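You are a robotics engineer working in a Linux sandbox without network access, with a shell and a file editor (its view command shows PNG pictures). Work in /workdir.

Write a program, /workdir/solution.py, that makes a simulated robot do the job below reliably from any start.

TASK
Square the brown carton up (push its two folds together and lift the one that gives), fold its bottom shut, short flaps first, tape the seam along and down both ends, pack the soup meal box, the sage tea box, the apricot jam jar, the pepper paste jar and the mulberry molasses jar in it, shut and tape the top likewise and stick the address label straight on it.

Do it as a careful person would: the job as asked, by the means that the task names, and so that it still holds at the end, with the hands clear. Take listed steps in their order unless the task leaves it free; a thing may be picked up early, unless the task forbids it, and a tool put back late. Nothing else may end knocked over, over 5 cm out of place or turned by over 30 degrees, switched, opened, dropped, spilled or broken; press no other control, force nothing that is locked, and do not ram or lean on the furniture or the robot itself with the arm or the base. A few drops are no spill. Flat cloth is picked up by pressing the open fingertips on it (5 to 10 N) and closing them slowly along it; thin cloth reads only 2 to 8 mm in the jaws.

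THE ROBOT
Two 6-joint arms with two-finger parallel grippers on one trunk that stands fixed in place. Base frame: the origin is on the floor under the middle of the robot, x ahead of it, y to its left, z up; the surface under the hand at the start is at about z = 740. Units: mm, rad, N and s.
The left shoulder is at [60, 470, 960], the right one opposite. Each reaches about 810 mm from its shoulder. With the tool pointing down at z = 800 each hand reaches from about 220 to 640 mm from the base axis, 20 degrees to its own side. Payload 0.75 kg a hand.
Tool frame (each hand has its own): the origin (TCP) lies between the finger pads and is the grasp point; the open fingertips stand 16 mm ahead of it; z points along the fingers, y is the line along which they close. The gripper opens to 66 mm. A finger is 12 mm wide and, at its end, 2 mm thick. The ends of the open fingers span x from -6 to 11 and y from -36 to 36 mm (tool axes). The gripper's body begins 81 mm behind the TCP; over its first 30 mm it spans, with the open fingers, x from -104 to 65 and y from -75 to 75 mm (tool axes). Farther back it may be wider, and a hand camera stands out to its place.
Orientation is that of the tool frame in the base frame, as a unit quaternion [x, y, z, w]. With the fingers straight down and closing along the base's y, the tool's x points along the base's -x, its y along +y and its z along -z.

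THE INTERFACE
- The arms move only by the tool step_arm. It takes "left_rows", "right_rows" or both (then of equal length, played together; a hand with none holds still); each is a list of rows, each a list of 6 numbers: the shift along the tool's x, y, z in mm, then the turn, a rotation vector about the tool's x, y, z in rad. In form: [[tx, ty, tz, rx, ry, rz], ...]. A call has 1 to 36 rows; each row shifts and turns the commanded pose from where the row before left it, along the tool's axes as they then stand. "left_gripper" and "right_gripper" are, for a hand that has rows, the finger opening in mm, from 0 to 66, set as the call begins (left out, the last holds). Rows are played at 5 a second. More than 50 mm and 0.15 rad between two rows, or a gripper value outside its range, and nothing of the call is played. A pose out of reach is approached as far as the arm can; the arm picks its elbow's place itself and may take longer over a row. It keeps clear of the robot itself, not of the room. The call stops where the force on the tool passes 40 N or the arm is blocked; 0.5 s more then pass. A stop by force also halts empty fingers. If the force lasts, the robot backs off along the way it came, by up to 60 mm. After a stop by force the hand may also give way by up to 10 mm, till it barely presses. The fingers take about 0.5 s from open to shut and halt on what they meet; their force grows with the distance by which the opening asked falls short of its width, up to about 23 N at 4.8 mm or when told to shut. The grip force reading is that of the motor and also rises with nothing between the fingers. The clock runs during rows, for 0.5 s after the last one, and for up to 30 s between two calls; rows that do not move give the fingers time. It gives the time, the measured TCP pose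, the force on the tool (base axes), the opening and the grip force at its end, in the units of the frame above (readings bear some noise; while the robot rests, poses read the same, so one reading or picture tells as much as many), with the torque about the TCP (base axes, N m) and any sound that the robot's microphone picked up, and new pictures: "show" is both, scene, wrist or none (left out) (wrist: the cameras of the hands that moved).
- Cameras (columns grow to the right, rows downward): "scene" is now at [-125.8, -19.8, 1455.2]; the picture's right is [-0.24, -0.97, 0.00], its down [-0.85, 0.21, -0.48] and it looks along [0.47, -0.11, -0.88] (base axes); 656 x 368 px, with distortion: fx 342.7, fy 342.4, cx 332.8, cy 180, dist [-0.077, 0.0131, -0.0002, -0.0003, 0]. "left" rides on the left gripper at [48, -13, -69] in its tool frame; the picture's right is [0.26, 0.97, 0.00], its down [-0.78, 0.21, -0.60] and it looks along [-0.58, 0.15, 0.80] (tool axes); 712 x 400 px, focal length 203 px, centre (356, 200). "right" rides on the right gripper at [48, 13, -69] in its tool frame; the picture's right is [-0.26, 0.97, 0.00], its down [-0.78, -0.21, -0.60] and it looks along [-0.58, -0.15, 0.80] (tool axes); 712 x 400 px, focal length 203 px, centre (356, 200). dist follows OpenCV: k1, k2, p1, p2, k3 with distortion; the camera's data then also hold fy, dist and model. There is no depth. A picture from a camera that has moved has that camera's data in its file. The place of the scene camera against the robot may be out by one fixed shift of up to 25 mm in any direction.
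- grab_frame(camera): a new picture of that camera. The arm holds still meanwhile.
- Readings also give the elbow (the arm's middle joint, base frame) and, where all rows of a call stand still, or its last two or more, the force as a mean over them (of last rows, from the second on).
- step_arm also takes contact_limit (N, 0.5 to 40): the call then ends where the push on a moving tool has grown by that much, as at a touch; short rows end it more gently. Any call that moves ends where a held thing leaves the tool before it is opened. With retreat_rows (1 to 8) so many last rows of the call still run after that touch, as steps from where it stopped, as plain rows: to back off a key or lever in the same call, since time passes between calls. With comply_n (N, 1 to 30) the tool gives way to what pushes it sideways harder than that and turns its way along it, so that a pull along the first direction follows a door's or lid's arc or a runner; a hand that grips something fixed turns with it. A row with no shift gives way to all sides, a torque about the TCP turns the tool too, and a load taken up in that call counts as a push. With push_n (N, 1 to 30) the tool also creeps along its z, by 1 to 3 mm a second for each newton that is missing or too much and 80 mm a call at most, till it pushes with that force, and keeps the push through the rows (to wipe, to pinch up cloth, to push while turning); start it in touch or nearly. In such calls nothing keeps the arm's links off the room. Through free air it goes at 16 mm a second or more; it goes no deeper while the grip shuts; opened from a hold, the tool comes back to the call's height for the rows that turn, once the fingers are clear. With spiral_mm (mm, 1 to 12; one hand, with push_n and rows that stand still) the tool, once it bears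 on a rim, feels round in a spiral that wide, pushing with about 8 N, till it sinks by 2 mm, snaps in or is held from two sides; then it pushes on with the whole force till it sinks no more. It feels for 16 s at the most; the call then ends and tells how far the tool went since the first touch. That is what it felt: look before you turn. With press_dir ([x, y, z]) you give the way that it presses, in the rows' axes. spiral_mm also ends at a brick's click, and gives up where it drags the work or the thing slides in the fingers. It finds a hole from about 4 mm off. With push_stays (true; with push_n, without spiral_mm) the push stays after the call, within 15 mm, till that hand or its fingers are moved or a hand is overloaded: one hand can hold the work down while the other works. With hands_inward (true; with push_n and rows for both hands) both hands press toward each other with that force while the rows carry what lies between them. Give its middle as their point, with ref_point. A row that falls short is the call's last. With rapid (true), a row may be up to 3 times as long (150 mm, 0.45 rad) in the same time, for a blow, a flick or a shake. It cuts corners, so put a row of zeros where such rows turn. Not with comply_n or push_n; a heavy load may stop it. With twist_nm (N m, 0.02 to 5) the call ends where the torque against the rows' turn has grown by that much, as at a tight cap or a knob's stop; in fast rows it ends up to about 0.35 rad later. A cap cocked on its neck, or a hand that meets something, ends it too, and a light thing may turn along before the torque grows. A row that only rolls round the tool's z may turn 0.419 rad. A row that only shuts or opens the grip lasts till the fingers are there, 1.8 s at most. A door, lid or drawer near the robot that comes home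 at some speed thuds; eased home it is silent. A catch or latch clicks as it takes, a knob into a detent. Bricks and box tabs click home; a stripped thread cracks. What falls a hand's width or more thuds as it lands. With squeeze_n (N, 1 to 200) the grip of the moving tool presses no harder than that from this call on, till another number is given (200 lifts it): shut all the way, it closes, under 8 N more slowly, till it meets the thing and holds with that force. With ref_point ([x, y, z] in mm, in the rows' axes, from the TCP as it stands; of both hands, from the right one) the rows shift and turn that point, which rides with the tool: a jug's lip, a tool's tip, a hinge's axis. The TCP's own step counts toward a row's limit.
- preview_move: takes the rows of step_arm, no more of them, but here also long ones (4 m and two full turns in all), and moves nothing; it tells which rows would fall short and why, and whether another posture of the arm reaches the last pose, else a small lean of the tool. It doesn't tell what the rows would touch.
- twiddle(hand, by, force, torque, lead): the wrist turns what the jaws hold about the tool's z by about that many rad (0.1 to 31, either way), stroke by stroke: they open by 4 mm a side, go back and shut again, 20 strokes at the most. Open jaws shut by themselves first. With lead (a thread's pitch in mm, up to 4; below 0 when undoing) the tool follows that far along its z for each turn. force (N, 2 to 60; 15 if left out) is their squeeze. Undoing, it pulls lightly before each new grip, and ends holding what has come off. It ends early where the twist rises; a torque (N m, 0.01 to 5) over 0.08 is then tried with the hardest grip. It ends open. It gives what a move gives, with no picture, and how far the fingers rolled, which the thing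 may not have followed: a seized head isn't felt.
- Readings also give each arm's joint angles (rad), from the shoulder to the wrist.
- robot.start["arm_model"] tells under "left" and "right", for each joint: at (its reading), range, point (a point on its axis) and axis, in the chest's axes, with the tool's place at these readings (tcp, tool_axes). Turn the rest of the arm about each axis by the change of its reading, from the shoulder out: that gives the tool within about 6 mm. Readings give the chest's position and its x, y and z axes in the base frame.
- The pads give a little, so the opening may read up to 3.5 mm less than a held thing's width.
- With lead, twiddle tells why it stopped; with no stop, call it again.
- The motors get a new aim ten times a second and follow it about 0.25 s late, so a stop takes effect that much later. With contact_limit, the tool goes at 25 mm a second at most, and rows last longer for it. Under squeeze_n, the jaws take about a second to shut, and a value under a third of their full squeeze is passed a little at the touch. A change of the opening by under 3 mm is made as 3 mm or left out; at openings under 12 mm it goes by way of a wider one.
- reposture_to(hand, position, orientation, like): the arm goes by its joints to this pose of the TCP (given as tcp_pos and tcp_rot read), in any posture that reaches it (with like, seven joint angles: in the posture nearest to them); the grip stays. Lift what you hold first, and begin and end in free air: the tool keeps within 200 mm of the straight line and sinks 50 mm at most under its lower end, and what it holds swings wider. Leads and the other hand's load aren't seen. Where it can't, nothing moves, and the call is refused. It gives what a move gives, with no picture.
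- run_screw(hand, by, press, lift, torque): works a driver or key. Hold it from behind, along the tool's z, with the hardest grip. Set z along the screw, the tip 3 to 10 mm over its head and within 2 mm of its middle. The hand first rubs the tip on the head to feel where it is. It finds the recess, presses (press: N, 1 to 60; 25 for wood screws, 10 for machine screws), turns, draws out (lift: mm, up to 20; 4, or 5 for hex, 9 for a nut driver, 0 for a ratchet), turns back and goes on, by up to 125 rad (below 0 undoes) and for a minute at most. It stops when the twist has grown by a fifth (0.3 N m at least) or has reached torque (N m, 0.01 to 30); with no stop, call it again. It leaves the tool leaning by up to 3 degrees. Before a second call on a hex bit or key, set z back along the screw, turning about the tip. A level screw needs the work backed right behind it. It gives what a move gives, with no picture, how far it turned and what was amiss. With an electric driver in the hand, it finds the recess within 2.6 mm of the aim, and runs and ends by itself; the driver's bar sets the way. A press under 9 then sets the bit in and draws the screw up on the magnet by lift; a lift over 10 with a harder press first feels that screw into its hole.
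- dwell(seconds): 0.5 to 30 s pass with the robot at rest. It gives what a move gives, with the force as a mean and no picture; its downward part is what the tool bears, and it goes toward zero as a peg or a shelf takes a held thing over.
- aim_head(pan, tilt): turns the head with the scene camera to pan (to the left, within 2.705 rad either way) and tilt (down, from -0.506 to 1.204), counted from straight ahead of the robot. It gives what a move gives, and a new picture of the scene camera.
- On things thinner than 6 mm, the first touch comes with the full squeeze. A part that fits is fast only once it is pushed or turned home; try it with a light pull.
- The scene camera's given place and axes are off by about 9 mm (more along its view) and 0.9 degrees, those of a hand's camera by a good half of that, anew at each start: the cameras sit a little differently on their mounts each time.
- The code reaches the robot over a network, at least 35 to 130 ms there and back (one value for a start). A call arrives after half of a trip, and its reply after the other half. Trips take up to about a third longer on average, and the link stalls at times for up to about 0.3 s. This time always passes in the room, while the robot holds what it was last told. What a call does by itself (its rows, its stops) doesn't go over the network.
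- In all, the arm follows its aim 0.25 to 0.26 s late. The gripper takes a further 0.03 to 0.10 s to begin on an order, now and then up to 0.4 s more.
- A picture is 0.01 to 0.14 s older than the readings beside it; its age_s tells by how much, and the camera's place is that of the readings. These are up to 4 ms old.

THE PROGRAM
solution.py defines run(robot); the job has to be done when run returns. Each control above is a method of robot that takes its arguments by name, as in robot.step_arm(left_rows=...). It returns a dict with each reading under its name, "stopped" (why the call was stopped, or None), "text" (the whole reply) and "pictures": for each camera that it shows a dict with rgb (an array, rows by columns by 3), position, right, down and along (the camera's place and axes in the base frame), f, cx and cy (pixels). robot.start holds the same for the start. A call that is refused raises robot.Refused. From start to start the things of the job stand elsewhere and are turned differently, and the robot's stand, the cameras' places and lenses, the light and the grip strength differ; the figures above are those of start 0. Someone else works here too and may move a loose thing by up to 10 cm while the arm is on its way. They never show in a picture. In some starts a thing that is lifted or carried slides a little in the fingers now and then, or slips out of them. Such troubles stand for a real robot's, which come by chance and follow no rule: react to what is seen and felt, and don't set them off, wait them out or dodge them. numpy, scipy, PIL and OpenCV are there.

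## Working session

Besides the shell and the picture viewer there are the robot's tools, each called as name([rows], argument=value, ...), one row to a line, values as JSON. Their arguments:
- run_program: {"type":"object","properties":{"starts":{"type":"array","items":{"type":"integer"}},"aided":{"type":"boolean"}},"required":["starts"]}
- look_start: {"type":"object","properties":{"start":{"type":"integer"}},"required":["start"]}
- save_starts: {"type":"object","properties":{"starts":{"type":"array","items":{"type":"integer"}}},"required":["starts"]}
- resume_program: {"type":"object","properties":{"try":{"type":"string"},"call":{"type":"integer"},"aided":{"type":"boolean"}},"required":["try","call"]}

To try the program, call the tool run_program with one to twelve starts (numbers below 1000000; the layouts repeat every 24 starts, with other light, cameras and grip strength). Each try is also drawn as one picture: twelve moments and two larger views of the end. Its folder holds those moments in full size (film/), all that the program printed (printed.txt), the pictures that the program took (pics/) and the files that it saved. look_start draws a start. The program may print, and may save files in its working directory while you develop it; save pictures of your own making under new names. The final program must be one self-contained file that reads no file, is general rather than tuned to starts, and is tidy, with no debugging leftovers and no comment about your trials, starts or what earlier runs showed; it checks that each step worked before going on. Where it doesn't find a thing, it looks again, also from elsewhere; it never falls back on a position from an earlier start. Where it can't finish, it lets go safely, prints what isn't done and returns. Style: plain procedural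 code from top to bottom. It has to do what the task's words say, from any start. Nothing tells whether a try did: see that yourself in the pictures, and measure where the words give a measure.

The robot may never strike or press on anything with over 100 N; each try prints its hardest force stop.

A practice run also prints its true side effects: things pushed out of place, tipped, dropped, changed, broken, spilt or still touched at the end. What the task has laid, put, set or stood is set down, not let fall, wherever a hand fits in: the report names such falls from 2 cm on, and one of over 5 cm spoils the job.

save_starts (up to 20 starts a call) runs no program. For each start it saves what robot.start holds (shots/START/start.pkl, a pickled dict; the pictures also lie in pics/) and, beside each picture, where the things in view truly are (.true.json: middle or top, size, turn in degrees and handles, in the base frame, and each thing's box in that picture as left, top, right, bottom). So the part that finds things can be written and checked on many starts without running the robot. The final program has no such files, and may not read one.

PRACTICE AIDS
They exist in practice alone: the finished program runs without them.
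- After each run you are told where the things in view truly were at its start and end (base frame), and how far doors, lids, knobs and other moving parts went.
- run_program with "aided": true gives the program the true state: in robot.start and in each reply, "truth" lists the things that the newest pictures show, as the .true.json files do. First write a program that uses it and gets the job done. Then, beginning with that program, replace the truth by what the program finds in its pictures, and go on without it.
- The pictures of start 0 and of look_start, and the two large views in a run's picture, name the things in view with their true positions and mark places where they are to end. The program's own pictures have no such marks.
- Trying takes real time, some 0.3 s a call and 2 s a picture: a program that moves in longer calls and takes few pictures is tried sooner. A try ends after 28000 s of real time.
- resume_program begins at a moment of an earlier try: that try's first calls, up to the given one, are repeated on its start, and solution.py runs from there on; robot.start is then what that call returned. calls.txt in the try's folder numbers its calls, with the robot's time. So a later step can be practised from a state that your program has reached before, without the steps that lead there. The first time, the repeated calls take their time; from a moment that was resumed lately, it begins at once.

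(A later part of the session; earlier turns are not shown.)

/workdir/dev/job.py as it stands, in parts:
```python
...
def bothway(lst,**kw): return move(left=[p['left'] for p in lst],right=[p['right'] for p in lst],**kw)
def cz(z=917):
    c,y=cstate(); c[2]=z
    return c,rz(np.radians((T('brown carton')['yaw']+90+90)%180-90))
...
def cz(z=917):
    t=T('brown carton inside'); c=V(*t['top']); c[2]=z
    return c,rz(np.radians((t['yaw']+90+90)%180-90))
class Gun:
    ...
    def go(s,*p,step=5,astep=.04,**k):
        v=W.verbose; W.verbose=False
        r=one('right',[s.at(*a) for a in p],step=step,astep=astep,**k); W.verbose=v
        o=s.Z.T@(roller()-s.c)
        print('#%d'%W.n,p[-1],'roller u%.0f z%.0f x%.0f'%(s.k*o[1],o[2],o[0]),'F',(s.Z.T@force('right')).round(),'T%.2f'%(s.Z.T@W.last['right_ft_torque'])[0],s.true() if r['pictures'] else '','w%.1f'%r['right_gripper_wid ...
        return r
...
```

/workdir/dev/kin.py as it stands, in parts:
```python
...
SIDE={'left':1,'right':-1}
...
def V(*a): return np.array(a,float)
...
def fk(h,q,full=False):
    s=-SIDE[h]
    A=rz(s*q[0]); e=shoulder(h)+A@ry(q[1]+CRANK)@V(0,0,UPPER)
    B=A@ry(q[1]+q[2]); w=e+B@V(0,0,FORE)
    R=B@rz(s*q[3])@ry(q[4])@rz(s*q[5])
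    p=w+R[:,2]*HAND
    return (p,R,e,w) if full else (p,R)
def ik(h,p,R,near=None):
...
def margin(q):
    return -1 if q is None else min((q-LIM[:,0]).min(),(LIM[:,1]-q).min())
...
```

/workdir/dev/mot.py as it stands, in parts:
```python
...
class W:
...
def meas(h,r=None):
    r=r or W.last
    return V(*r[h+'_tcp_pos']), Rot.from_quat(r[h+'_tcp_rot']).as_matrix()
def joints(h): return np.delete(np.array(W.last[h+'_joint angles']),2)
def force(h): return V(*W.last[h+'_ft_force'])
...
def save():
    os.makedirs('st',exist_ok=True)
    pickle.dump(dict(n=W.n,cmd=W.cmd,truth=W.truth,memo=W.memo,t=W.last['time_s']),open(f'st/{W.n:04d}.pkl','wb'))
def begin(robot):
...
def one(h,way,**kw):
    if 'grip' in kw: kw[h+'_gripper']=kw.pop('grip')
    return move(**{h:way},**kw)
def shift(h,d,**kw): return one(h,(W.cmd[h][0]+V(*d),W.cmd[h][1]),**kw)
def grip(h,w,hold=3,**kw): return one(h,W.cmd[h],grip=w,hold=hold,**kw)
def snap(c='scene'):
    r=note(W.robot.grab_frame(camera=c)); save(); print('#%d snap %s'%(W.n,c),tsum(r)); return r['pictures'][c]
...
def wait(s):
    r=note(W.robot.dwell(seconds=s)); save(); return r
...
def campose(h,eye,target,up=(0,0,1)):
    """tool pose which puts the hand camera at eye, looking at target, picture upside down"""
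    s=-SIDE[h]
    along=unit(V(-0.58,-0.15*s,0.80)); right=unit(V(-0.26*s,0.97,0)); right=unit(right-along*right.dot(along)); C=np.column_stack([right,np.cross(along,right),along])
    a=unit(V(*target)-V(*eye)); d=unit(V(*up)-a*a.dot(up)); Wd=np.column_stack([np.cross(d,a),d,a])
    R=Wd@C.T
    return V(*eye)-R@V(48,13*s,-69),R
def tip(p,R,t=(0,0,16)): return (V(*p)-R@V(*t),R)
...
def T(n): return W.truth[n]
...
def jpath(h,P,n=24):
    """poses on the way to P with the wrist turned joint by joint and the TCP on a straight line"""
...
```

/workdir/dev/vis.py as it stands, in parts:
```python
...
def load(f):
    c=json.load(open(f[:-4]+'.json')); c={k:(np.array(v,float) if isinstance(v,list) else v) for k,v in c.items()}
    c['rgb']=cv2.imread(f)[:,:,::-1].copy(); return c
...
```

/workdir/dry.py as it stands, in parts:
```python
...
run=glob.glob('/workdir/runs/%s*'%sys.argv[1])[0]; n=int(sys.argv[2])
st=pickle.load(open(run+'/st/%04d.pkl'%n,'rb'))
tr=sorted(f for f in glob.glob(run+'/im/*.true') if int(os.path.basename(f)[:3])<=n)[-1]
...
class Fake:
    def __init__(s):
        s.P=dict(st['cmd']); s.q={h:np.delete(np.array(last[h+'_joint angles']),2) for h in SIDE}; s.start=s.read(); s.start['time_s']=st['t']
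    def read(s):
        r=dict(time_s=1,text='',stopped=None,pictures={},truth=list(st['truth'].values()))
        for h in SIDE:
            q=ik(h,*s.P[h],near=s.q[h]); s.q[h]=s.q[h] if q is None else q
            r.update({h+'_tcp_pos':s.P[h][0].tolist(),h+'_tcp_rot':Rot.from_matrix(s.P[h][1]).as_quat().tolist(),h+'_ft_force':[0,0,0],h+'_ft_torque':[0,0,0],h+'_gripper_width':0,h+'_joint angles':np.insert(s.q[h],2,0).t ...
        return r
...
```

```bash
cd /workdir; cat > solution.py <<'E'
import sys; sys.path.insert(0,'/workdir/dev')
from job import *
def run(robot):
    begin(robot); W.nogun=False
    g=Gun(False); print(g.c,g.yaw)
    g.go((190,-20,20,2),(230,70,20,2),step=20)
    shift('left',[-20,40,120],step=20)
    one('left',(V(280,150,1100),ori(-30,30)),step=30)
    snap()
    c,Z=cz()
    P=campose('left',c+Z@V(-20,260,40),c+Z@V(0,110,-30))
    one('left',jpath('left',P),show='wrist')
E
python3 dry.py 060 95 | tail -15; tail -1 runs/060*/calls.txt
```

```text
dry run ok
157 368.2 s step_arm
```

resume_program(try="060_start0", call=157, aided=true)

```text
start 0: the program ran to its end; ended at 381 s after 5 calls; force stops 0; side effects: pc gun is still touched; picture: runs/061_start0/film.png
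truly, at the start (base frame, mm): brown carton middle [395.0, -225.0, 742.0], turned -90.0 degrees; soup meal box middle [424.0, 32.0, 754.0], turned -46.0 degrees; brown carton inside top [350.0, -225.0, 818.0], turned -90.0 degrees; sage tea box middle [385.0, 181.0, 753.0], turned 118.0 degrees; apricot jam jar middle [268.0, 204.0, 770.0], turned 156.0 degrees; pepper paste jar middle [531.0, 94.0, 770.0], turned 77.0 degrees; mulberry molasses jar middle [290.0, 120.0, 770.0], turned -90.0 degrees; address label middle [520.0, -15.0, 815.0], turned -90.0 degrees; brown carton left bottom flap middle [310.0, -190.0, 748.0], turned to 0.0 degrees (shut 90.0, open 0.0); brown carton left wall middle [395.0, -190.0, 748.0], turned to 2.0 degrees (shut 90.0, open 0.0); brown carton front bottom flap middle [306.0, -225.0, 742.0], turned to 0.0 degrees (shut 90.0, open 0.0); brown carton left top flap middle [480.0, -190.0, 748.0], turned to 0.0 degrees (shut 90.0, open 0.0); brown carton front top flap middle [484.0, -225.0, 742.0], turned to 0.0 degrees (shut 90.0, open 0.0); label feeder middle [546.0, -15.0, 777.0], turned -90.0 degrees; brown carton back bottom flap middle [306.0, -375.0, 751.0], turned to 0.0 degrees (shut 90.0, open 0.0); brown carton back wall middle [395.0, -375.0, 751.0], turned to 178.0 degrees (shut 90.0, open 0.0)
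truly, at the end (base frame, mm): brown carton middle [251.0, -162.0, 866.0], turned -107.0 degrees; soup meal box middle [447.0, 15.0, 754.0], turned -43.0 degrees; brown carton inside top [325.0, -184.0, 911.0], turned -107.0 degrees; sage tea box middle [385.0, 181.0, 753.0], turned 118.0 degrees; apricot jam jar middle [268.0, 204.0, 770.0], turned 156.0 degrees; pepper paste jar middle [531.0, 94.0, 770.0], turned 77.0 degrees; mulberry molasses jar middle [291.0, 307.0, 770.0], turned -91.0 degrees; address label middle [520.0, -15.0, 815.0], turned -90.0 degrees; brown carton left wall middle [356.0, -80.0, 866.0], turned to 87.5 degrees (shut 90.0, open 0.0); brown carton left bottom flap middle [344.0, -116.0, 913.0], turned to 89.9 degrees (shut 90.0, open 0.0); red tape gun middle [255.0, -418.0, 1120.0], turned 71.0 degrees; brown carton left top flap middle [357.0, -80.0, 782.0], turned to -1.1 degrees (shut 90.0, open 0.0); brown carton front bottom flap middle [288.0, -173.0, 917.0], turned to 90.2 degrees (shut 90.0, open 0.0); brown carton back bottom flap middle [360.0, -202.0, 918.0], turned to 89.4 degrees (shut 90.0, open 0.0); brown carton back wall middle [397.0, -212.0, 866.0], turned to 92.5 degrees (shut 90.0, open 0.0); label feeder middle [546.0, -15.0, 777.0], turned -90.0 degrees
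truly, parts that move: brown carton left bottom flap turns from 90 (shut) to 0 (open) degrees: 0 at the start, 0 to 89.9 on the way, 89.9 at the end; brown carton left wall turns from 90 (shut) to 0 (open) degrees: 2 at the start, 2 to 87.5 on the way, 87.5 at the end; brown carton front bottom flap turns from 90 (shut) to 0 (open) degrees: 0 at the start, 0 to 90.3 on the way, 90.2 at the end; brown carton left top flap turns from 90 (shut) to 0 (open) degrees: 0 at the start, -1.1 to 0 on the way, -1.1 at the end; brown carton front top flap turns from 90 (shut) to 0 (open) degrees: 0 at the start, 0 to 0 on the way, 0 at the end; brown carton back bottom flap turns from 90 (shut) to 0 (open) degrees: 0 at the start, 0 to 89.5 on the way, 89.4 at the end; brown carton back wall turns from 90 (shut) to 0 (open) degrees: 178 at the start, 92.5 to 178 on the way, 92.5 at the end; brown carton right bottom flap turns from 90 (shut) to 0 (open) degrees: 89.9 at the start, 89.9 to 89.9 on the way, 89.9 at the end
resumed from /workdir/runs/060_start0/st/0095.pkl
[ 325. -184.  917.] -17.000000000000004
#96 (230, 70, 20, 2) roller u236 z60 x-3 F [-1.  1. -9.] T-0.29  w23.0 []  
#97  l [ 266 -107 1004] e[ 4  1 -9] [0 0 1] F[ 2 -9  0] w50 
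#98  l [ 279  147 1100] e[-1 -3  0] [-1  0  0] F[ 2 -5  2] w50 
#99 snap scene C[251, -162, 866] y-107 t90 backB=89 frontB=90 gun[255, -418, 1119] y71 t90 leftB=89 leftT=-1 leftwall=87 rightB=89 rightwall=87
#100  l [366  -4 921] e[-4  1  1] [0 0 0] F[-6  6  0] w50 C[251, -162, 866] y-107 t90 backB=89 backwall=92 frontB=90 gun[255, -418, 1120] y71 t90 leftB=89 leftT=-1 leftwall=87
```

```bash
cd /workdir; ./z 061 2.4 099s:230,60,220,170 100l:200,80,320,240
```

```text
(no output)
```

View /workdir/tmp/m.png

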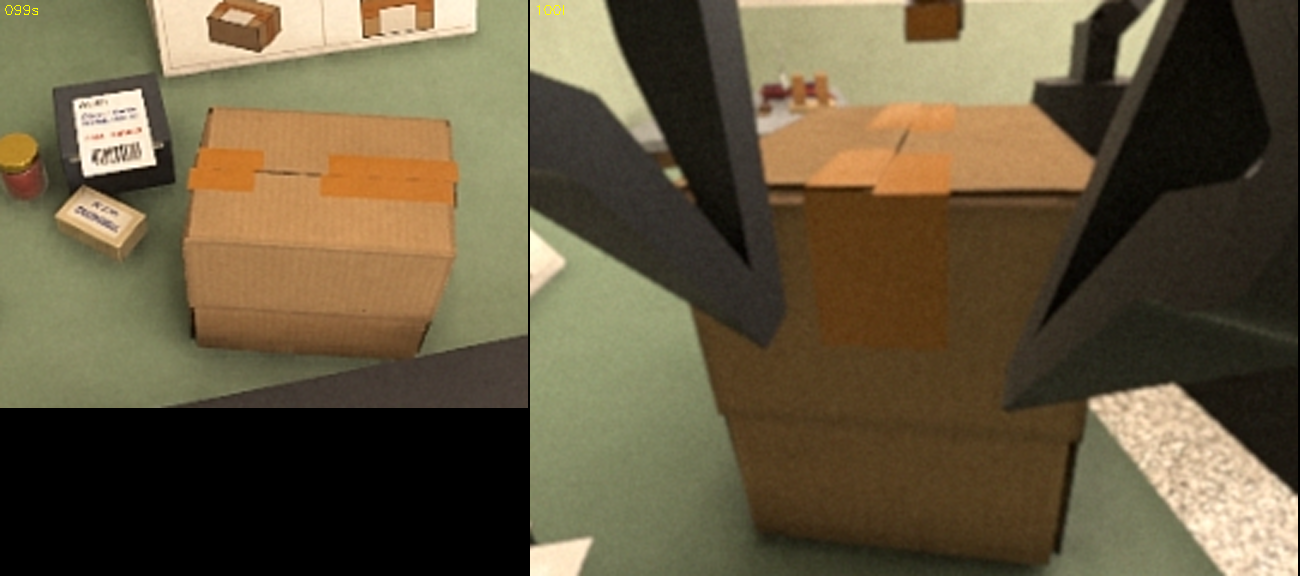

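```bash
cd /workdir; cat >> dev/job.py <<'E'
def putgun(home,p0=15,p1=35):
    G=rz(np.radians(10)); p=V(*home)+G@V(8,0,0); L=235
    arc=[(p+G@V(L*(1-np.cos(t)),0,L*np.sin(t)+2),ori(10,p0+(p1-p0)*t/(np.pi/2))) for t in np.radians(np.arange(90,-1,-5))]
    one('right',[(arc[0][0]+V(0,0,110),arc[0][1]),(arc[0][0]+V(0,0,30),arc[0][1])],step=25,astep=.06,show='scene')
    one('right',arc[2:10],step=12,show='scene')
    one('right',arc[10:],step=12,show='scene')
    grip('right',66); shift('right',[0,0,120],show='scene')
def flip_pose(h,c,Z,beta,phi,half,roll0=0):
    s=SIDE[h]
    R=Z@ry(np.radians(phi))@ori(-90*s,90,roll0)
    R=Rot.from_rotvec(Z@V(1,0,0)*s*np.radians(90-beta)).as_matrix()@R
    return tip(c+Z@V(0,s*half,0),R)
E
cat > tmp/t.py <<'E'
import sys; sys.path.insert(0,'/workdir/dev')
from job import *
for c in (V(325,-185,830),V(420,-185,830),V(325,0,830),V(420,45,830)):
  for roll0 in (0,180):
    for sg in (1,-1):
        out=[]
        for h in SIDE:
            q=None; m=9; 
            seq=[(0,45,0),(60,60,0),(130,90,0)]+[(130,90,sg*a) for a in range(10,181,10)]+[(60,60,180*sg),(0,45,180*sg)]
            qs=[]
            for dz,b,ph in seq:
                P=flip_pose(h,c+V(0,0,dz),np.eye(3),b,ph,100,roll0); q2=ik(h,*P,near=q); m=min(m,margin(q2))
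                if q is not None and q2 is not None and np.abs(q2-q).max()>1.5: m=min(m,-5)
                q=q2 if q2 is not None else q; qs.append(q)
            out.append('%s %.2f q6 %.1f..%.1f'%(h,m,qs[0][5],qs[-1][5]))
        print(c,roll0,sg,out)
print(flip_pose('left',V(0,0,0),np.eye(3),45,0,100)[1].round(2).tolist())
E
python3 tmp/t.py
```

```text
[ 325. -185.  830.] 0 1 ['left 0.46 q6 -1.4..1.7', 'right 0.35 q6 -2.4..0.7']
[ 325. -185.  830.] 0 -1 ['left -5.00 q6 -1.4..1.7', 'right -5.00 q6 -2.4..0.7']
[ 325. -185.  830.] 180 1 ['left -5.00 q6 1.7..-1.4', 'right -5.00 q6 0.7..-2.4']
[ 325. -185.  830.] 180 -1 ['left 0.46 q6 1.7..-1.4', 'right 0.35 q6 0.7..-2.4']
[ 420. -185.  830.] 0 1 ['left 0.35 q6 -1.3..1.9', 'right 0.54 q6 -2.2..0.9']
[ 420. -185.  830.] 0 -1 ['left -5.00 q6 -1.3..1.9', 'right -5.00 q6 -2.2..0.9']
[ 420. -185.  830.] 180 1 ['left -5.00 q6 1.9..-1.3', 'right -5.00 q6 0.9..-2.2']
[ 420. -185.  830.] 180 -1 ['left 0.35 q6 1.9..-1.3', 'right 0.54 q6 0.9..-2.2']
[325.   0. 830.] 0 1 ['left 0.37 q6 -2.1..1.0', 'right 0.37 q6 -2.1..1.0']
[325.   0. 830.] 0 -1 ['left -5.00 q6 -2.1..1.0', 'right -5.00 q6 -2.1..1.0']
[325.   0. 830.] 180 1 ['left -5.00 q6 1.0..-2.1', 'right -5.00 q6 1.0..-2.1']
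[325.   0. 830.] 180 -1 ['left 0.37 q6 1.0..-2.1', 'right 0.37 q6 1.0..-2.1']
[420.  45. 830.] 0 1 ['left 0.55 q6 -2.0..1.1', 'right 0.58 q6 -1.8..1.4']
[420.  45. 830.] 0 -1 ['left -5.00 q6 -2.0..1.1', 'right -5.00 q6 -1.8..1.4']
[420.  45. 830.] 180 1 ['left -5.00 q6 1.1..-2.0', 'right -5.00 q6 1.4..-1.8']
[420.  45. 830.] 180 -1 ['left 0.55 q6 1.1..-2.0', 'right 0.58 q6 1.4..-1.8']
[[-0.0, 1.0, 0.0], [0.71, 0.0, -0.71], [-0.71, 0.0, -0.71]]
```

```bash
cd /workdir; cat > solution.py <<'E'
import sys; sys.path.insert(0,'/workdir/dev')
from job import *
def run(robot):
    begin(robot); W.nogun=False
    shift('left',[-30,60,150])
    putgun((325,-639,769)); W.nogun=True
    c,Z=cz(832)
    def P(dz,b,ph,half): return {h:flip_pose(h,c+V(0,0,dz),Z,b,ph,half,180) for h in SIDE}
    for h in SIDE: one(h,jpath(h,P(150,42,0,170)[h]),grip=66)
    bothway([P(0,42,0,140)],step=20,show='scene')
    bothway([P(0,42,0,92)],step=6,show='scene')
    bothway([P(50,55,0,92),P(125,90,0,92)],step=10,astep=.06,show='scene')
    for a in (-45,-90,-135,-180): bothway([P(125,90,a,92)],astep=.08,show='scene')
    bothway([P(60,60,-180,92),P(25,45,-180,92)],step=10,astep=.06,show='scene')
    bothway([P(-8,45,-180,92)],step=5,show='scene')
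    bothway([P(-8,45,-180,150)],step=8,show='scene')
E
python3 dry.py 061 100 | tail -15; tail -1 runs/061*/calls.txt
```

```text
dry run ok
162 380.7 s step_arm
```

resume_program(try="061_start0", call=162, aided=true)

```text
start 0: the program ran to its end; ended at 442 s after 19 calls; force stops 2, the hardest at 45 N; side effects: none; picture: runs/062_start0/film.png
truly, at the start (base frame, mm): brown carton middle [395.0, -225.0, 742.0], turned -90.0 degrees; soup meal box middle [424.0, 32.0, 754.0], turned -46.0 degrees; brown carton inside top [350.0, -225.0, 818.0], turned -90.0 degrees; sage tea box middle [385.0, 181.0, 753.0], turned 118.0 degrees; apricot jam jar middle [268.0, 204.0, 770.0], turned 156.0 degrees; pepper paste jar middle [531.0, 94.0, 770.0], turned 77.0 degrees; mulberry molasses jar middle [290.0, 120.0, 770.0], turned -90.0 degrees; address label middle [520.0, -15.0, 815.0], turned -90.0 degrees; brown carton left bottom flap middle [310.0, -190.0, 748.0], turned to 0.0 degrees (shut 90.0, open 0.0); brown carton left wall middle [395.0, -190.0, 748.0], turned to 2.0 degrees (shut 90.0, open 0.0); brown carton front bottom flap middle [306.0, -225.0, 742.0], turned to 0.0 degrees (shut 90.0, open 0.0); brown carton left top flap middle [480.0, -190.0, 748.0], turned to 0.0 degrees (shut 90.0, open 0.0); brown carton front top flap middle [484.0, -225.0, 742.0], turned to 0.0 degrees (shut 90.0, open 0.0); label feeder middle [546.0, -15.0, 777.0], turned -90.0 degrees; brown carton back bottom flap middle [306.0, -375.0, 751.0], turned to 0.0 degrees (shut 90.0, open 0.0); brown carton back wall middle [395.0, -375.0, 751.0], turned to 178.0 degrees (shut 90.0, open 0.0)
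truly, at the end (base frame, mm): brown carton middle [402.0, -236.0, 809.0], turned -111.0 degrees; soup meal box middle [447.0, 15.0, 754.0], turned -43.0 degrees; sage tea box middle [385.0, 181.0, 753.0], turned 118.0 degrees; apricot jam jar middle [268.0, 204.0, 770.0], turned 156.0 degrees; pepper paste jar middle [531.0, 94.0, 770.0], turned 77.0 degrees; mulberry molasses jar middle [291.0, 307.0, 770.0], turned -91.0 degrees; address label middle [520.0, -15.0, 815.0], turned -90.0 degrees; brown carton right top flap middle [297.0, -291.0, 859.0], turned to 65.0 degrees (shut 90.0, open 0.0); brown carton right wall middle [290.0, -315.0, 792.0], turned to 87.4 degrees (shut 90.0, open 0.0); brown carton left wall middle [369.0, -108.0, 823.0], turned to 87.4 degrees (shut 90.0, open 0.0); brown carton left bottom flap middle [359.0, -138.0, 771.0], turned to 89.8 degrees (shut 90.0, open 0.0); brown carton left top flap middle [363.0, -120.0, 907.0], turned to 2.4 degrees (shut 90.0, open 0.0); brown carton right bottom flap middle [304.0, -273.0, 751.0], turned to 89.8 degrees (shut 90.0, open 0.0); brown carton front top flap middle [397.0, -247.0, 897.0], turned to -0.2 degrees (shut 90.0, open 0.0); brown carton back top flap middle [251.0, -198.0, 895.0], turned to 0.1 degrees (shut 90.0, open 0.0); brown carton back wall middle [256.0, -187.0, 807.0], turned to 92.6 degrees (shut 90.0, open 0.0)
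truly, parts that move: brown carton left bottom flap turns from 90 (shut) to 0 (open) degrees: 0 at the start, 0 to 89.9 on the way, 89.8 at the end; brown carton left wall turns from 90 (shut) to 0 (open) degrees: 2 at the start, 2 to 87.5 on the way, 87.4 at the end; brown carton front bottom flap turns from 90 (shut) to 0 (open) degrees: 0 at the start, 0 to 90.2 on the way, 90.1 at the end; brown carton left top flap turns from 90 (shut) to 0 (open) degrees: 0 at the start, -1.1 to 5.6 on the way, 2.4 at the end; brown carton front top flap turns from 90 (shut) to 0 (open) degrees: 0 at the start, -0.2 to 0 on the way, -0.2 at the end; brown carton back bottom flap turns from 90 (shut) to 0 (open) degrees: 0 at the start, 0 to 89.4 on the way, 89.3 at the end; brown carton back wall turns from 90 (shut) to 0 (open) degrees: 178 at the start, 92.5 to 178 on the way, 92.6 at the end; brown carton right bottom flap turns from 90 (shut) to 0 (open) degrees: 89.9 at the start, 89.8 to 89.9 on the way, 89.8 at the end
2 0 3] w66 C[251, -162, 866] y-107 t90 backwall=92 frontB=90 leftB=89 leftT=-1 leftwall=87 rightB=89 rightwall=87
#111  l [390 -56 837] e[35 29 -6] [ 1 -1  2] F[-4 22  2] w66 r [ 290 -299  836] e[ -5 -17  -8] [-2  0 -1] F[-10 -17   2] w66 C[255, -154, 866] y-106 t90 backB=89 backwall=92 leftB=89 leftT=-1 leftwall=87 rightB=89 rightwall=87
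#112  l [410 -47 962] e[53 33  5] [ 0 -1  5] F[ 7 16  2] w66 r [ 297 -296  955] e[ 4 -9 -2] [ 0  0 -1] F[ -5 -15   2] w66 C[257, -147, 916] y-106 t90 backB=89 frontB=90 leftB=89 leftT=-1 leftwall=87 rightB=89 rightwall=87
#113  l [408 -48 959] e[52 32  2] [0 0 5] F[ 9 11  2] w66 r [ 296 -296  955] e[ 3 -8 -2] [ 0  1 -1] F[ -6 -12  -1] w66 C[303, -168, 860] y-109 t47 backB=89 frontB=90 leftB=89 leftT=-1 leftwall=87 rightB=89 rightwall=87
#114  l [413 -48 964] e[57 33  7] [-1  1  7] F[ 8 12  3] w66 r [ 294 -295  952] e[ 1 -7 -5] [-1  1 -1] F[ -5 -12  -4] w66 C[374, -197, 857] y-117 t6 backB=89 frontB=90 leftB=89 leftT=-1 leftwall=87 rightB=89 rightwall=87
#115  l [410 -47 964] e[53 34  7] [-1  1  5] F[ 6 18  3] w66 r [ 304 -303  952] e[ 11 -15  -5] [-1  1 -4] F[ -3 -18  -3] w66 C[430, -221, 907] y-117 t42 backB=89 frontB=90 leftB=89 leftT=-1 leftwall=87 rightB=89 rightwall=87
#116  l [403 -49 959] e[47 32  2] [0 0 4] F[ 1 21  2] w66 r [ 310 -307  955] e[ 17 -20  -2] [ 0  1 -6] F[ -2 -19  -2] w66 C[437, -222, 981] y-116 t86 backB=89 frontB=90 leftB=89 leftT=-1 leftwall=87 rightB=89 rightwall=87
#117  l [370 -73 869] e[15 12  1] [0 0 1] F[-5 12  2] w66 r [ 295 -283  874] e[ 0 -1  6] [ 1 -1  0] F[-4 -2  9] w66 C[405, -221, 794] y-111 t91 backwall=92 leftB=89 leftT=5 leftwall=87 rightB=89 rightT=57 rightwall=87
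#118  l [371 -76 854] e[15  9 19] [0 0 1] F[-2  0  0] w66 r [ 298 -281  860] e[ 4  2 25] [ 2 -2  0] F[ 1  2 -3] w66 stops so far: 1, the hardest at 44 N stopped in row 7 (right hand): the force on the tool passed its limit at 44 N (the readings are from after the stop); the commanded pose is now the measured one C[405, -228, 794] y-111 t91 backwall=92 leftB=89 leftT=2 leftwall=87 rightB=89 rightT=93 rightwall=87
#119  l [371 -32 830] e[-1 -2 -5] [0 1 0] F[-5  6  0] w66 r [ 296 -326  861] e[18 12 26] [ 5 -3 -2] F[-3  0  6] w66 stops so far: 2, the hardest at 45 N stopped in row 9 (right hand): the force on the tool passed its limit at 45 N (the readings are from after the stop); the commanded pose is now the measured one C[402, -236, 809] y-111 t90 backwall=92 leftB=89 leftT=2 leftwall=87 rightB=89 rightT=67 rightwall=87
```

```bash
cd /workdir; head -c 2500 runs/062*/printed.txt; ./m 062 3 0.75 111s 112s 114s 116s 117s 119s
```

```text
resumed from /workdir/runs/061_start0/st/0100.pkl
#101  l [ 337   53 1059] e[ -3  -2 -10] [1 1 0] F[ 0  1 -4] w50 
#102  r [ 561 -599 1031] e[-4 -2 -5] [0 1 0] F[ 1  0 -1] w22 C[251, -162, 866] y-107 t90 backB=89 backwall=92 frontB=90 gun[587, -580, 932] y6 t81 leftB=89 leftT=-1 leftwall=87 rightB=89
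#103  r [ 401 -626  934] e[ 0  0 -3] [0 0 0] F[ 4 -2  2] w22 C[251, -162, 866] y-107 t90 backB=89 backwall=92 frontB=90 gun[471, -599, 866] y9 t46 leftB=89 leftT=-1 leftwall=87 rightB=89
#104  r [ 333 -638  772] e[ 0 -1  1] [0 0 0] F[-1  0  2] w22 C[251, -162, 866] y-107 t90 backB=89 backwall=92 frontB=90 gun[420, -610, 771] y9 t1 leftB=89 leftT=-1 leftwall=87 rightB=89
#105  r [ 332 -637  771] e[0 0 0] [1 0 0] F[0 1 1] w66 
#106  r [ 331 -634  882] e[-2  3 -9] [1 1 0] F[-1 -1 -4] w66 C[251, -162, 866] y-107 t90 backB=89 backwall=92 frontB=90 gun[419, -611, 769] y9 t0 leftB=89 leftT=-1 leftwall=87 rightwall=87
#107  l [ 363    5 1015] e[-4  2  1] [ 0  0 -1] F[-7  6 -2] w66 
#108  l [374 -10 996] e[-4  1  2] [ 0  0 -1] F[-5  5 -1] w66 
#109  r [ 272 -361  990] e[-1 -4 -4] [ 0 -1  0] F[ 4 -1 -1] w66 
#110  l [372 -40 851] e[3 0 7] [-1  0  0] F[ 1 -1  2] w66 r [ 284 -328  845] e[3 0 1] [ 0 -1  0] F[2 0 3] w66 C[251, -162, 866] y-107 t90 backwall=92 frontB=90 leftB=89 leftT=-1 leftwall=87 rightB=89 rightwall=87
#111  l [390 -56 837] e[35 29 -6] [ 1 -1  2] F[-4 22  2] w66 r [ 290 -299  836] e[ -5 -17  -8] [-2  0 -1] F[-10 -17   2] w66 C[255, -154, 866] y-106 t90 backB=89 backwall=92 leftB=89 leftT=-1 leftwall=87 rightB=89 rightwall=87
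#112  l [410 -47 962] e[53 33  5] [ 0 -1  5] F[ 7 16  2] w66 r [ 297 -296  955] e[ 4 -9 -2] [ 0  0 -1] F[ -5 -15   2] w66 C[257, -147, 916] y-106 t90 backB=89 frontB=90 leftB=89 leftT=-1 leftwall=87 rightB=89 rightwall=87
#113  l [408 -48 959] e[52 32  2] [0 0 5] F[ 9 11  2] w66 r [ 296 -296  955] e[ 3 -8 -2] [ 0  1 -1] F[ -6 -12  -1] w66 C[303, -168, 860] y-109 t47 backB=89 frontB=90 leftB=89 leftT=-1 leftwall=87 rightB=89 rightwall=87
#114  l [413 -48 964] e[57 33  7] [-1  1  7] F[ 8 12  3] w66 r [ 294 -295  952] e[ 1 -7 -5] [-1  1 -1] F[ -5 -12  -4] w66 C[374, -197, 857] y-117 t6 backB=89 frontB=90 leftB=89 leftT=-1 leftwall=87 rightB=89 rightwall=87
#115  l [410 -47 964] e[53 34  7] [-1  1  5] F[ 6 18  3] w66 r [ 304 -303  952] e[ 11 -15  -5] [-1  1 -4] F[ -3 -18  -3] w66 C[430, -221, 907] y-117 t42 backB=89 frontB=90 leftB=89 leftT=-1 leftwall=87 rightB=89 rightwall=87
#116  l [403 -49 959] e[47 32  2] [0 0 4] F[ 1 21  2] w66 r [
```

View /workdir/tmp/m.png

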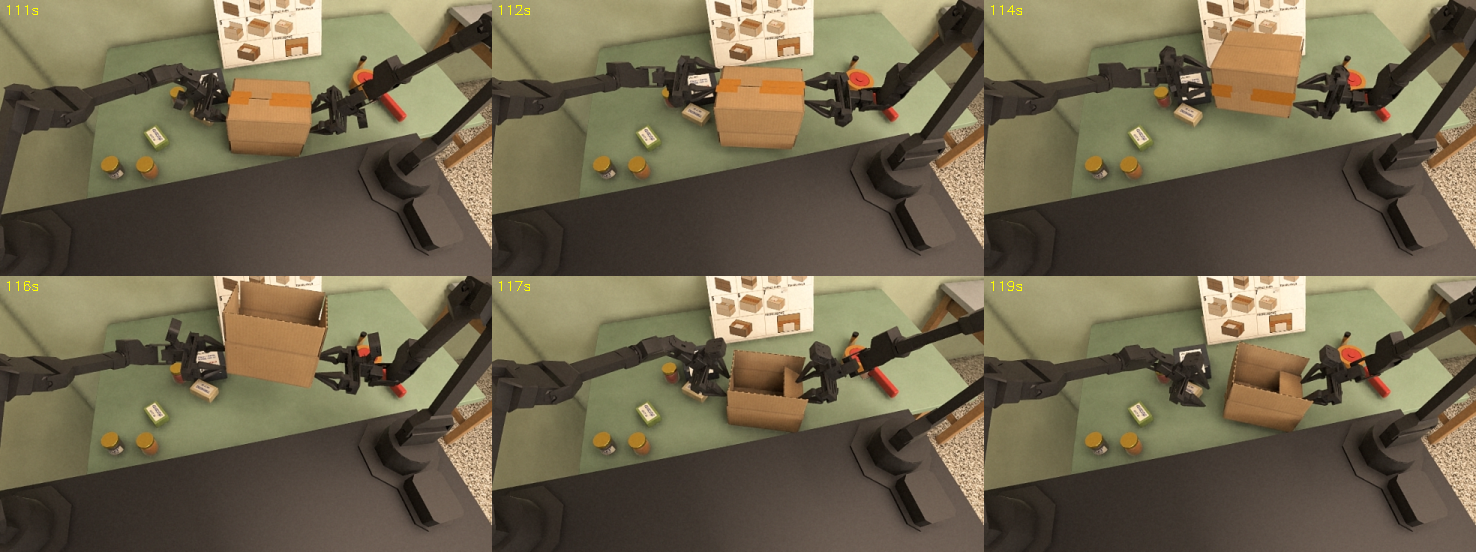

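```bash
cd /workdir; cat >> dev/kin.py <<'E'
def jac(h,q):
    p,R=fk(h,q); J=np.zeros((6,6))
    for i in range(6):
        d=np.zeros(6); d[i]=1e-5; p2,R2=fk(h,q+d)
        J[:3,i]=(p2-p)/1e-5/1000; J[3:,i]=Rot.from_matrix(R2@R.T).as_rotvec()/1e-5
    return J
E
cat > tmp/stiff.py <<'E'
import sys,glob,pickle,json,os; sys.path.insert(0,'/workdir/dev')
from kin import *
D=[]
for f in sorted(glob.glob('/workdir/runs/0[3-6]*/im/*.true')):
    n=int(os.path.basename(f)[:3]); s=f.replace('/im/%03d.true'%n,'/st/%04d.pkl'%n)
    if not os.path.exists(s): continue
    r=json.load(open(f))['read']; st=pickle.load(open(s,'rb'))
    if r.get('stopped') or abs(r['time_s']-st['t'])>.01: continue
    for h in SIDE:
        q0=np.delete(np.array(r[h+'_joint angles']),2)
        q=ik(h,V(*r[h+'_tcp_pos']),Rot.from_quat(r[h+'_tcp_rot']).as_matrix(),near=q0)
        qc=ik(h,*st['cmd'][h],near=q0)
        if q is None or qc is None: continue
        tau=jac(h,q).T@np.r_[r[h+'_ft_force'],r[h+'_ft_torque']]
        D.append(np.r_[q-qc,tau,q,SIDE[h]])
D=np.array(D); print(len(D)); np.save('tmp/stiff.npy',D)
import PIL.Image, cv2
im=np.full((700,1050,3),255,np.uint8)
for i in range(6):
    x,y=D[:,i],D[:,6+i]; k=np.polyfit(x,y,1); sx=np.percentile(abs(x),99.5); sy=np.percentile(abs(y),99.5)
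    print(i,'K %.1f off %.2f res %.2f  sx %.3f sy %.2f'%(k[0],k[1],np.std(y-np.polyval(k,x)),sx,sy))
    for a,b,s in zip(x,y,D[:,-1]): cv2.circle(im,(int(175+350*(i%3)+a/sx*160),int(175+350*(i//3)-b/sy*160)),1,(255,0,0) if s>0 else (0,0,255),-1)
    cv2.line(im,(175+350*(i%3),350*(i//3)),(175+350*(i%3),350*(i//3)+340),(0,0,0)); cv2.line(im,(350*(i%3),175+350*(i//3)),(350*(i%3)+340,175+350*(i//3)),(0,0,0))
cv2.imwrite('tmp/m.png',im)
E
python3 tmp/stiff.py
```

```text
502
0 K 36.9 off -0.20 res 1.23  sx 0.154 sy 8.48
1 K 54.6 off -1.40 res 4.17  sx 0.209 sy 12.88
2 K 70.3 off -1.58 res 2.84  sx 0.186 sy 8.53
3 K 6.1 off -0.06 res 0.59  sx 0.277 sy 2.30
4 K 48.4 off 0.02 res 1.40  sx 0.064 sy 4.07
5 K 0.0 off 0.00 res 0.20  sx 5.852 sy 0.76
```

View /workdir/tmp/m.png

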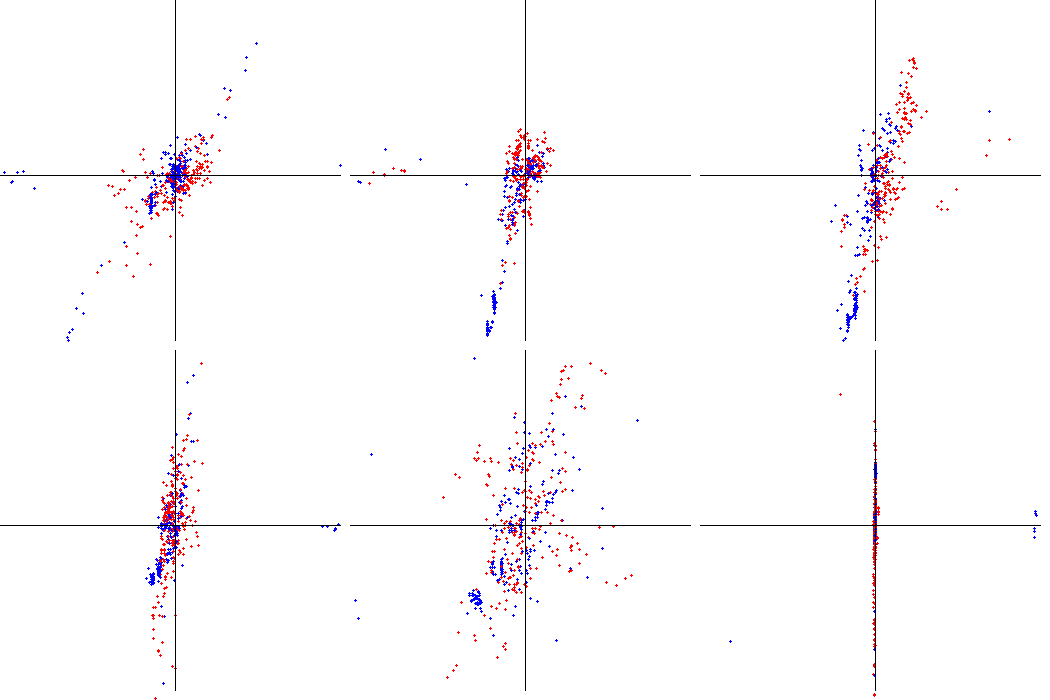

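```bash
cd /workdir; cat > tmp/t.py <<'E'
import numpy as np
D=np.load('tmp/stiff.npy')
ok=(np.abs(D[:,:6])<[.11,.07,.07,.07,.05,.08]).all(1)&~((np.abs(D[:,0])>.05)&(np.abs(D[:,6])<1.5)); D=D[ok]; print(len(D))
for i in range(6):
    x,y=D[:,i],D[:,6+i]
    k=np.polyfit(y,x,1); print(i,'K(x on y) %.0f off %.4f res %.4f'%(1/k[0],k[1],np.std(x-np.polyval(k,y))),'K(y on x) %.0f'%np.polyfit(x,y,1)[0],'max tau %.1f'%abs(y).max())
    A=np.linalg.lstsq(np.c_[D[:,6:12],np.ones(len(D))],x,rcond=None)[0]; print('   ',(A*1000).round(1))
E
python3 tmp/t.py; python3 - <<'E'
import pickle
s=pickle.load(open('/workdir/shots/0/start.pkl','rb'))
print(s['text'][:1500])
E
```

```text
481
0 K(x on y) 87 off 0.0032 res 0.0121 K(y on x) 60 max tau 8.8
    [11.1  2.  -2.6  2.9  2.9  1.   4.6]
1 K(x on y) 263 off -0.0005 res 0.0118 K(y on x) 182 max tau 14.8
    [ 0.2  6.9 -4.2 -1.6 -0.8  1.3  0.8]
2 K(x on y) 198 off 0.0078 res 0.0126 K(y on x) 135 max tau 11.7
    [ 0.6  0.1  5.3 -0.6 -1.1  0.6  8.4]
3 K(x on y) 50 off -0.0075 res 0.0125 K(y on x) 24 max tau 2.3
    [ 0.4  2.2 -2.5 17.   2.3 -7.3 -5.7]
4 K(x on y) 237 off -0.0027 res 0.0095 K(y on x) 76 max tau 4.8
    [  0.2   1.   -1.7   1.5   4.9 -13.6  -2.3]
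5 K(x on y) 24 off 0.0044 res 0.0128 K(y on x) 7 max tau 1.1
    [-0.1 -1.6  1.1  0.1 -0.3 36.7  2.3]
time_s: 0.0
left_tcp_pos: [336.5, 108.3, 1035.4]
left_tcp_rot: [0.002, 1.0, 0.01, -0.008]
left_ft_force: [0.4, -1.4, 0.0]
left_ft_torque: [-0.03, -0.06, -0.01]
left_gripper_width: 65.9
left_finger_force: 0.0
left_joint angles: [0.918, 0.356, 0.0, 1.164, 0.002, 1.646, 0.913]
left_elbow: [158.0, 342.0, 1220.0]
right_tcp_pos: [318.1, -153.4, 1033.7]
right_tcp_rot: [-0.003, 1.0, -0.009, -0.006]
right_ft_force: [0.1, 0.5, -0.1]
right_ft_torque: [-0.03, 0.03, -0.01]
right_gripper_width: 65.9
right_finger_force: 0.2
right_joint angles: [0.887, 0.183, 0.0, 1.424, 0.0, 1.557, 0.881]
right_elbow: [131.0, -382.1, 1244.0]
chest position: [-0.1, -0.1, 960.0]
chest axes: [[1.0, 0.0, 0.0], [0.0, 1.0, 0.0], [0.0, 0.0, 1.0]]
head pan, tilt: [-0.239, 1.066]
```

```bash
cd /workdir; cat >> dev/mot.py <<'E'
STIFF=V(85,230,190,45,120,20)
def pressed(h,P,F,at=None):
    """command that makes the tool, standing at P, exert F (at the world point at)"""
    q=ik(h,*P,near=joints(h))
    if q is None: raise RuntimeError('pressed: out of reach %s'%P[0])
    M=np.zeros(3) if at is None else np.cross((V(*at)-P[0])/1000,F)
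    return fk(h,q+jac(h,q).T@np.r_[F,M]/STIFF)
E
cat > solution.py <<'E'
import sys; sys.path.insert(0,'/workdir/dev')
from job import *
def run(robot):
    begin(robot)
    c,Z=cz(840)
    def P(dz,b,ph,F): return {h:pressed(h,flip_pose(h,c+V(0,0,dz),Z,b,ph,113.5,180),Z@V(0,-SIDE[h]*F,0)) for h in SIDE}
    def rep():
        t=T('brown carton')['centre']; print('    tips',[(Z.T@(meas(h)[0]+meas(h)[1][:,2]*16-c)).round().tolist() for h in SIDE],'wall z',t[2]-c[2])
    bothway([P(0,42,0,0)],step=6,show='scene'); rep()
    bothway([P(0,42,0,12)],step=4,show='scene'); rep()
    for dz in (30,80): bothway([P(dz,42,0,12)],step=10,show='scene'); rep()
    wait(4); snap(); rep()
    for b in (55,70,90): bothway([P(80,b,0,12)],step=10,astep=.05,show='scene'); rep()
E
python3 dry.py 062 110 | tail -15; sed -n 170,174p runs/062*/calls.txt
```

```text
dry run ok
170 409.3 s step_arm
171 414.9 s step_arm
172 417.1 s step_arm
173 419.3 s step_arm
174 423.1 s step_arm
```

resume_program(try="062_start0", call=172, aided=true)

```text
start 0: the program ran to its end; ended at 435 s after 9 calls; force stops 1, the hardest at 41 N; side effects: pc carton back bottom is still touched; pc carton front bottom is still touched; picture: runs/063_start0/film.png
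truly, at the start (base frame, mm): brown carton middle [395.0, -225.0, 742.0], turned -90.0 degrees; soup meal box middle [424.0, 32.0, 754.0], turned -46.0 degrees; brown carton inside top [350.0, -225.0, 818.0], turned -90.0 degrees; sage tea box middle [385.0, 181.0, 753.0], turned 118.0 degrees; apricot jam jar middle [268.0, 204.0, 770.0], turned 156.0 degrees; pepper paste jar middle [531.0, 94.0, 770.0], turned 77.0 degrees; mulberry molasses jar middle [290.0, 120.0, 770.0], turned -90.0 degrees; address label middle [520.0, -15.0, 815.0], turned -90.0 degrees; brown carton left bottom flap middle [310.0, -190.0, 748.0], turned to 0.0 degrees (shut 90.0, open 0.0); brown carton left wall middle [395.0, -190.0, 748.0], turned to 2.0 degrees (shut 90.0, open 0.0); brown carton front bottom flap middle [306.0, -225.0, 742.0], turned to 0.0 degrees (shut 90.0, open 0.0); brown carton left top flap middle [480.0, -190.0, 748.0], turned to 0.0 degrees (shut 90.0, open 0.0); brown carton front top flap middle [484.0, -225.0, 742.0], turned to 0.0 degrees (shut 90.0, open 0.0); label feeder middle [546.0, -15.0, 777.0], turned -90.0 degrees; brown carton back bottom flap middle [306.0, -375.0, 751.0], turned to 0.0 degrees (shut 90.0, open 0.0); brown carton back wall middle [395.0, -375.0, 751.0], turned to 178.0 degrees (shut 90.0, open 0.0)
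truly, at the end (base frame, mm): brown carton middle [237.0, -200.0, 866.0], turned -106.0 degrees; soup meal box middle [447.0, 15.0, 754.0], turned -43.0 degrees; brown carton inside top [311.0, -222.0, 911.0], turned -106.0 degrees; sage tea box middle [385.0, 181.0, 753.0], turned 118.0 degrees; apricot jam jar middle [268.0, 204.0, 770.0], turned 156.0 degrees; pepper paste jar middle [531.0, 94.0, 770.0], turned 77.0 degrees; mulberry molasses jar middle [291.0, 307.0, 770.0], turned -91.0 degrees; address label middle [520.0, -15.0, 815.0], turned -90.0 degrees; brown carton right bottom flap middle [291.0, -296.0, 913.0], turned to 89.8 degrees (shut 90.0, open 0.0); brown carton left wall middle [342.0, -118.0, 866.0], turned to 87.4 degrees (shut 90.0, open 0.0); brown carton left bottom flap middle [329.0, -154.0, 913.0], turned to 89.8 degrees (shut 90.0, open 0.0); brown carton right wall middle [279.0, -332.0, 866.0], turned to 87.4 degrees (shut 90.0, open 0.0); brown carton back bottom flap middle [346.0, -239.0, 918.0], turned to 89.3 degrees (shut 90.0, open 0.0); brown carton front bottom flap middle [274.0, -211.0, 917.0], turned to 90.1 degrees (shut 90.0, open 0.0); brown carton back wall middle [383.0, -250.0, 866.0], turned to 92.6 degrees (shut 90.0, open 0.0); brown carton left top flap middle [342.0, -117.0, 782.0], turned to -1.1 degrees (shut 90.0, open 0.0)
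truly, parts that move: brown carton left bottom flap turns from 90 (shut) to 0 (open) degrees: 0 at the start, 0 to 89.9 on the way, 89.8 at the end; brown carton left wall turns from 90 (shut) to 0 (open) degrees: 2 at the start, 2 to 87.5 on the way, 87.4 at the end; brown carton front bottom flap turns from 90 (shut) to 0 (open) degrees: 0 at the start, 0 to 90.2 on the way, 90.1 at the end; brown carton left top flap turns from 90 (shut) to 0 (open) degrees: 0 at the start, -1.1 to 0 on the way, -1.1 at the end; brown carton front top flap turns from 90 (shut) to 0 (open) degrees: 0 at the start, 0 to 0 on the way, 0 at the end; brown carton back bottom flap turns from 90 (shut) to 0 (open) degrees: 0 at the start, 0 to 89.4 on the way, 89.3 at the end; brown carton back wall turns from 90 (shut) to 0 (open) degrees: 178 at the start, 92.5 to 178 on the way, 92.6 at the end; brown carton right bottom flap turns from 90 (shut) to 0 (open) degrees: 89.9 at the start, 89.8 to 89.9 on the way, 89.8 at the end
resumed from /workdir/runs/062_start0/st/0110.pkl
#111  l [365 -60 852] e[4 6 0] [0 0 0] F[-5 11  1] w66 r [ 285 -310  846] e[-4 -8 -6] [-1  1  0] F[-2 -5 -3] w66 C[251, -164, 866] y-107 t90 backwall=92 frontB=90 leftB=89 leftT=-1 leftwall=87 rightB=89 rightwall=87
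    tips [[2.0, 120.0, 0.0], [-1.0, -122.0, -7.0]] wall z 26.0
#112  l [367 -60 853] e[40 29 -7] [ 2 -1  4] F[ 0 18  2] w66 r [ 286 -309  847] e[ -4 -15 -10] [-2  1 -1] F[ -8 -15  -2] w66 C[251, -163, 866] y-106 t90 backwall=92 frontB=90 leftB=89 leftT=-1 leftwall=87 rightB=89 rightwall=87
    tips [[4.0, 120.0, 1.0], [-1.0, -120.0, -5.0]] wall z 26.0
#113  l [365 -58 864] e[ 38  31 -25] [3 0 4] F[ 6 12 -5] w66 r [ 286 -308  877] e[ -4 -13 -10] [-2  1 -1] F[ -5 -12  -5] w66 C[252, -161, 869] y-106 t90 backB=89 frontB=90 leftB=89 leftT=-1 leftwall=87 rightB=89 rightwall=87
    tips [[1.0, 122.0, 13.0], [-1.0, -119.0, 25.0]] wall z 29.0
#114  l [366 -57 912] e[ 40  31 -27] [3 0 4] F[ 5 15 -5] w66 r [ 284 -306  925] e[ -5 -12 -13] [-2  1 -1] F[ -5 -14  -4] w66 C[252, -162, 872] y-106 t90 backB=89 frontB=90 leftB=89 leftT=-1 leftwall=87 rightB=89 rightwall=87
    tips [[2.0, 123.0, 60.0], [-4.0, -118.0, 73.0]] wall z 32.0
#116 snap scene C[252, -162, 872] y-106 t90 backB=89 frontB=90 leftB=89 leftT=-1 leftwall=87 rightB=89 rightwall=87
    tips [[3.0, 123.0, 64.0], [-3.0, -118.0, 74.0]] wall z 32.0
#117  l [326 -86 927] e[-3 -2 -9] [0 0 0] F[ 7 -8 -1] w66 r [ 287 -299  935] e[ 0 -1  1] [ 0 -1  0] F[0 1 2] w66 C[236, -201, 866] y-106 t90 backB=89 backwall=92 frontB=90 leftB=89 leftT=-1 leftwall=87 rightB=89 rightwall=87
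    tips [[-29.0, 81.0, 78.0], [-3.0, -108.0, 86.0]] wall z 26.0
#118  l [327 -84 938] e[-3 -3  8] [-1 -1  0] F[ 1 -2  3] w66 r [ 288 -303  930] e[ 2 -2  2] [ 0 -1  0] F[2 1 6] w66 C[236, -201, 866] y-106 t90 backB=89 backwall=92 frontB=90 leftB=89 leftwall=87 rightB=89 rightwall=87
    tips [[-28.0, 81.0, 93.0], [-1.0, -109.0, 85.0]] wall z 26.0
#119  l [327 -80 922] e[-3 -2 -1] [ 2 -1 -1] F[ 0 -1 -3] w66 r [ 288 -307  938] e[ 4 -5 18] [ 1 -3 -1] F[ 0 -1 -1] w66 stops so far: 1, the hardest at 41 N stopped in row 7 (right hand): the force on the tool passed its limit at 41 N (the readings are from after the stop); the commanded pose is now the measured one C[237, -200, 866] y-106 t90 backB=89 backwall=92 frontB=90 leftB=89 leftT=-1 leftwall=87 rightB=89 rightwall=87
    tips [[-30.0, 84.0, 81.0], [0.0, -113.0, 99.0]] wall z 26.0
```

```bash
cd /workdir; cat > solution.py <<'E'
import sys; sys.path.insert(0,'/workdir/dev')
from job import *
def run(robot):
    begin(robot); W.verbose=False
    c,Z=cz(862)
    def P(dz,b,ph,F,half=113.5): return {h:pressed(h,flip_pose(h,c+V(0,0,dz),Z,b,ph,half,0),Z@V(0,-SIDE[h]*F,0)) for h in SIDE}
    def rep(s):
        t=T('brown carton')['centre']; print(W.n,s,'tips',[(Z.T@(meas(h)[0]+meas(h)[1][:,2]*16-c)).round().tolist() for h in SIDE],'wall z',t[2]-866,[(Z.T@force(h)).round().tolist() for h in SIDE])
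    for h in SIDE: one(h,jpath(h,P(150,50,0,0,190)[h]),grip=66)
    bothway([P(0,50,0,0,150)],step=20)
    for b in (50,70,88):
        bothway([P(0,b,0,0,135)],step=6)
        bothway([P(0,b,0,0),P(0,b,0,12)],step=5,show='scene'); rep(b)
        bothway([P(35,b,0,12)],step=6,show='scene'); rep('lift')
        wait(3); snap(); rep('wait')
        bothway([P(0,b,0,12)],step=6)
        bothway([P(0,b,0,0),P(0,b,0,0,135)],step=6)
E
python3 dry.py 062 106 | tail -15
```

```text
  File "/workdir/solution.py", line 12, in run
RuntimeError: reach right -0.09 [[-0.22, 0.26, 2.76, 1.61, 1.22, -3.02], [-0.26, 0.39, 2.75, 1.61, 1.33, 3.14], [-0.28, 0.52, 2.73, 1.6, 1.43, 3.04], [-0.29, 0.64, 2.69, 1.58, 1.54, 2.95]]
```

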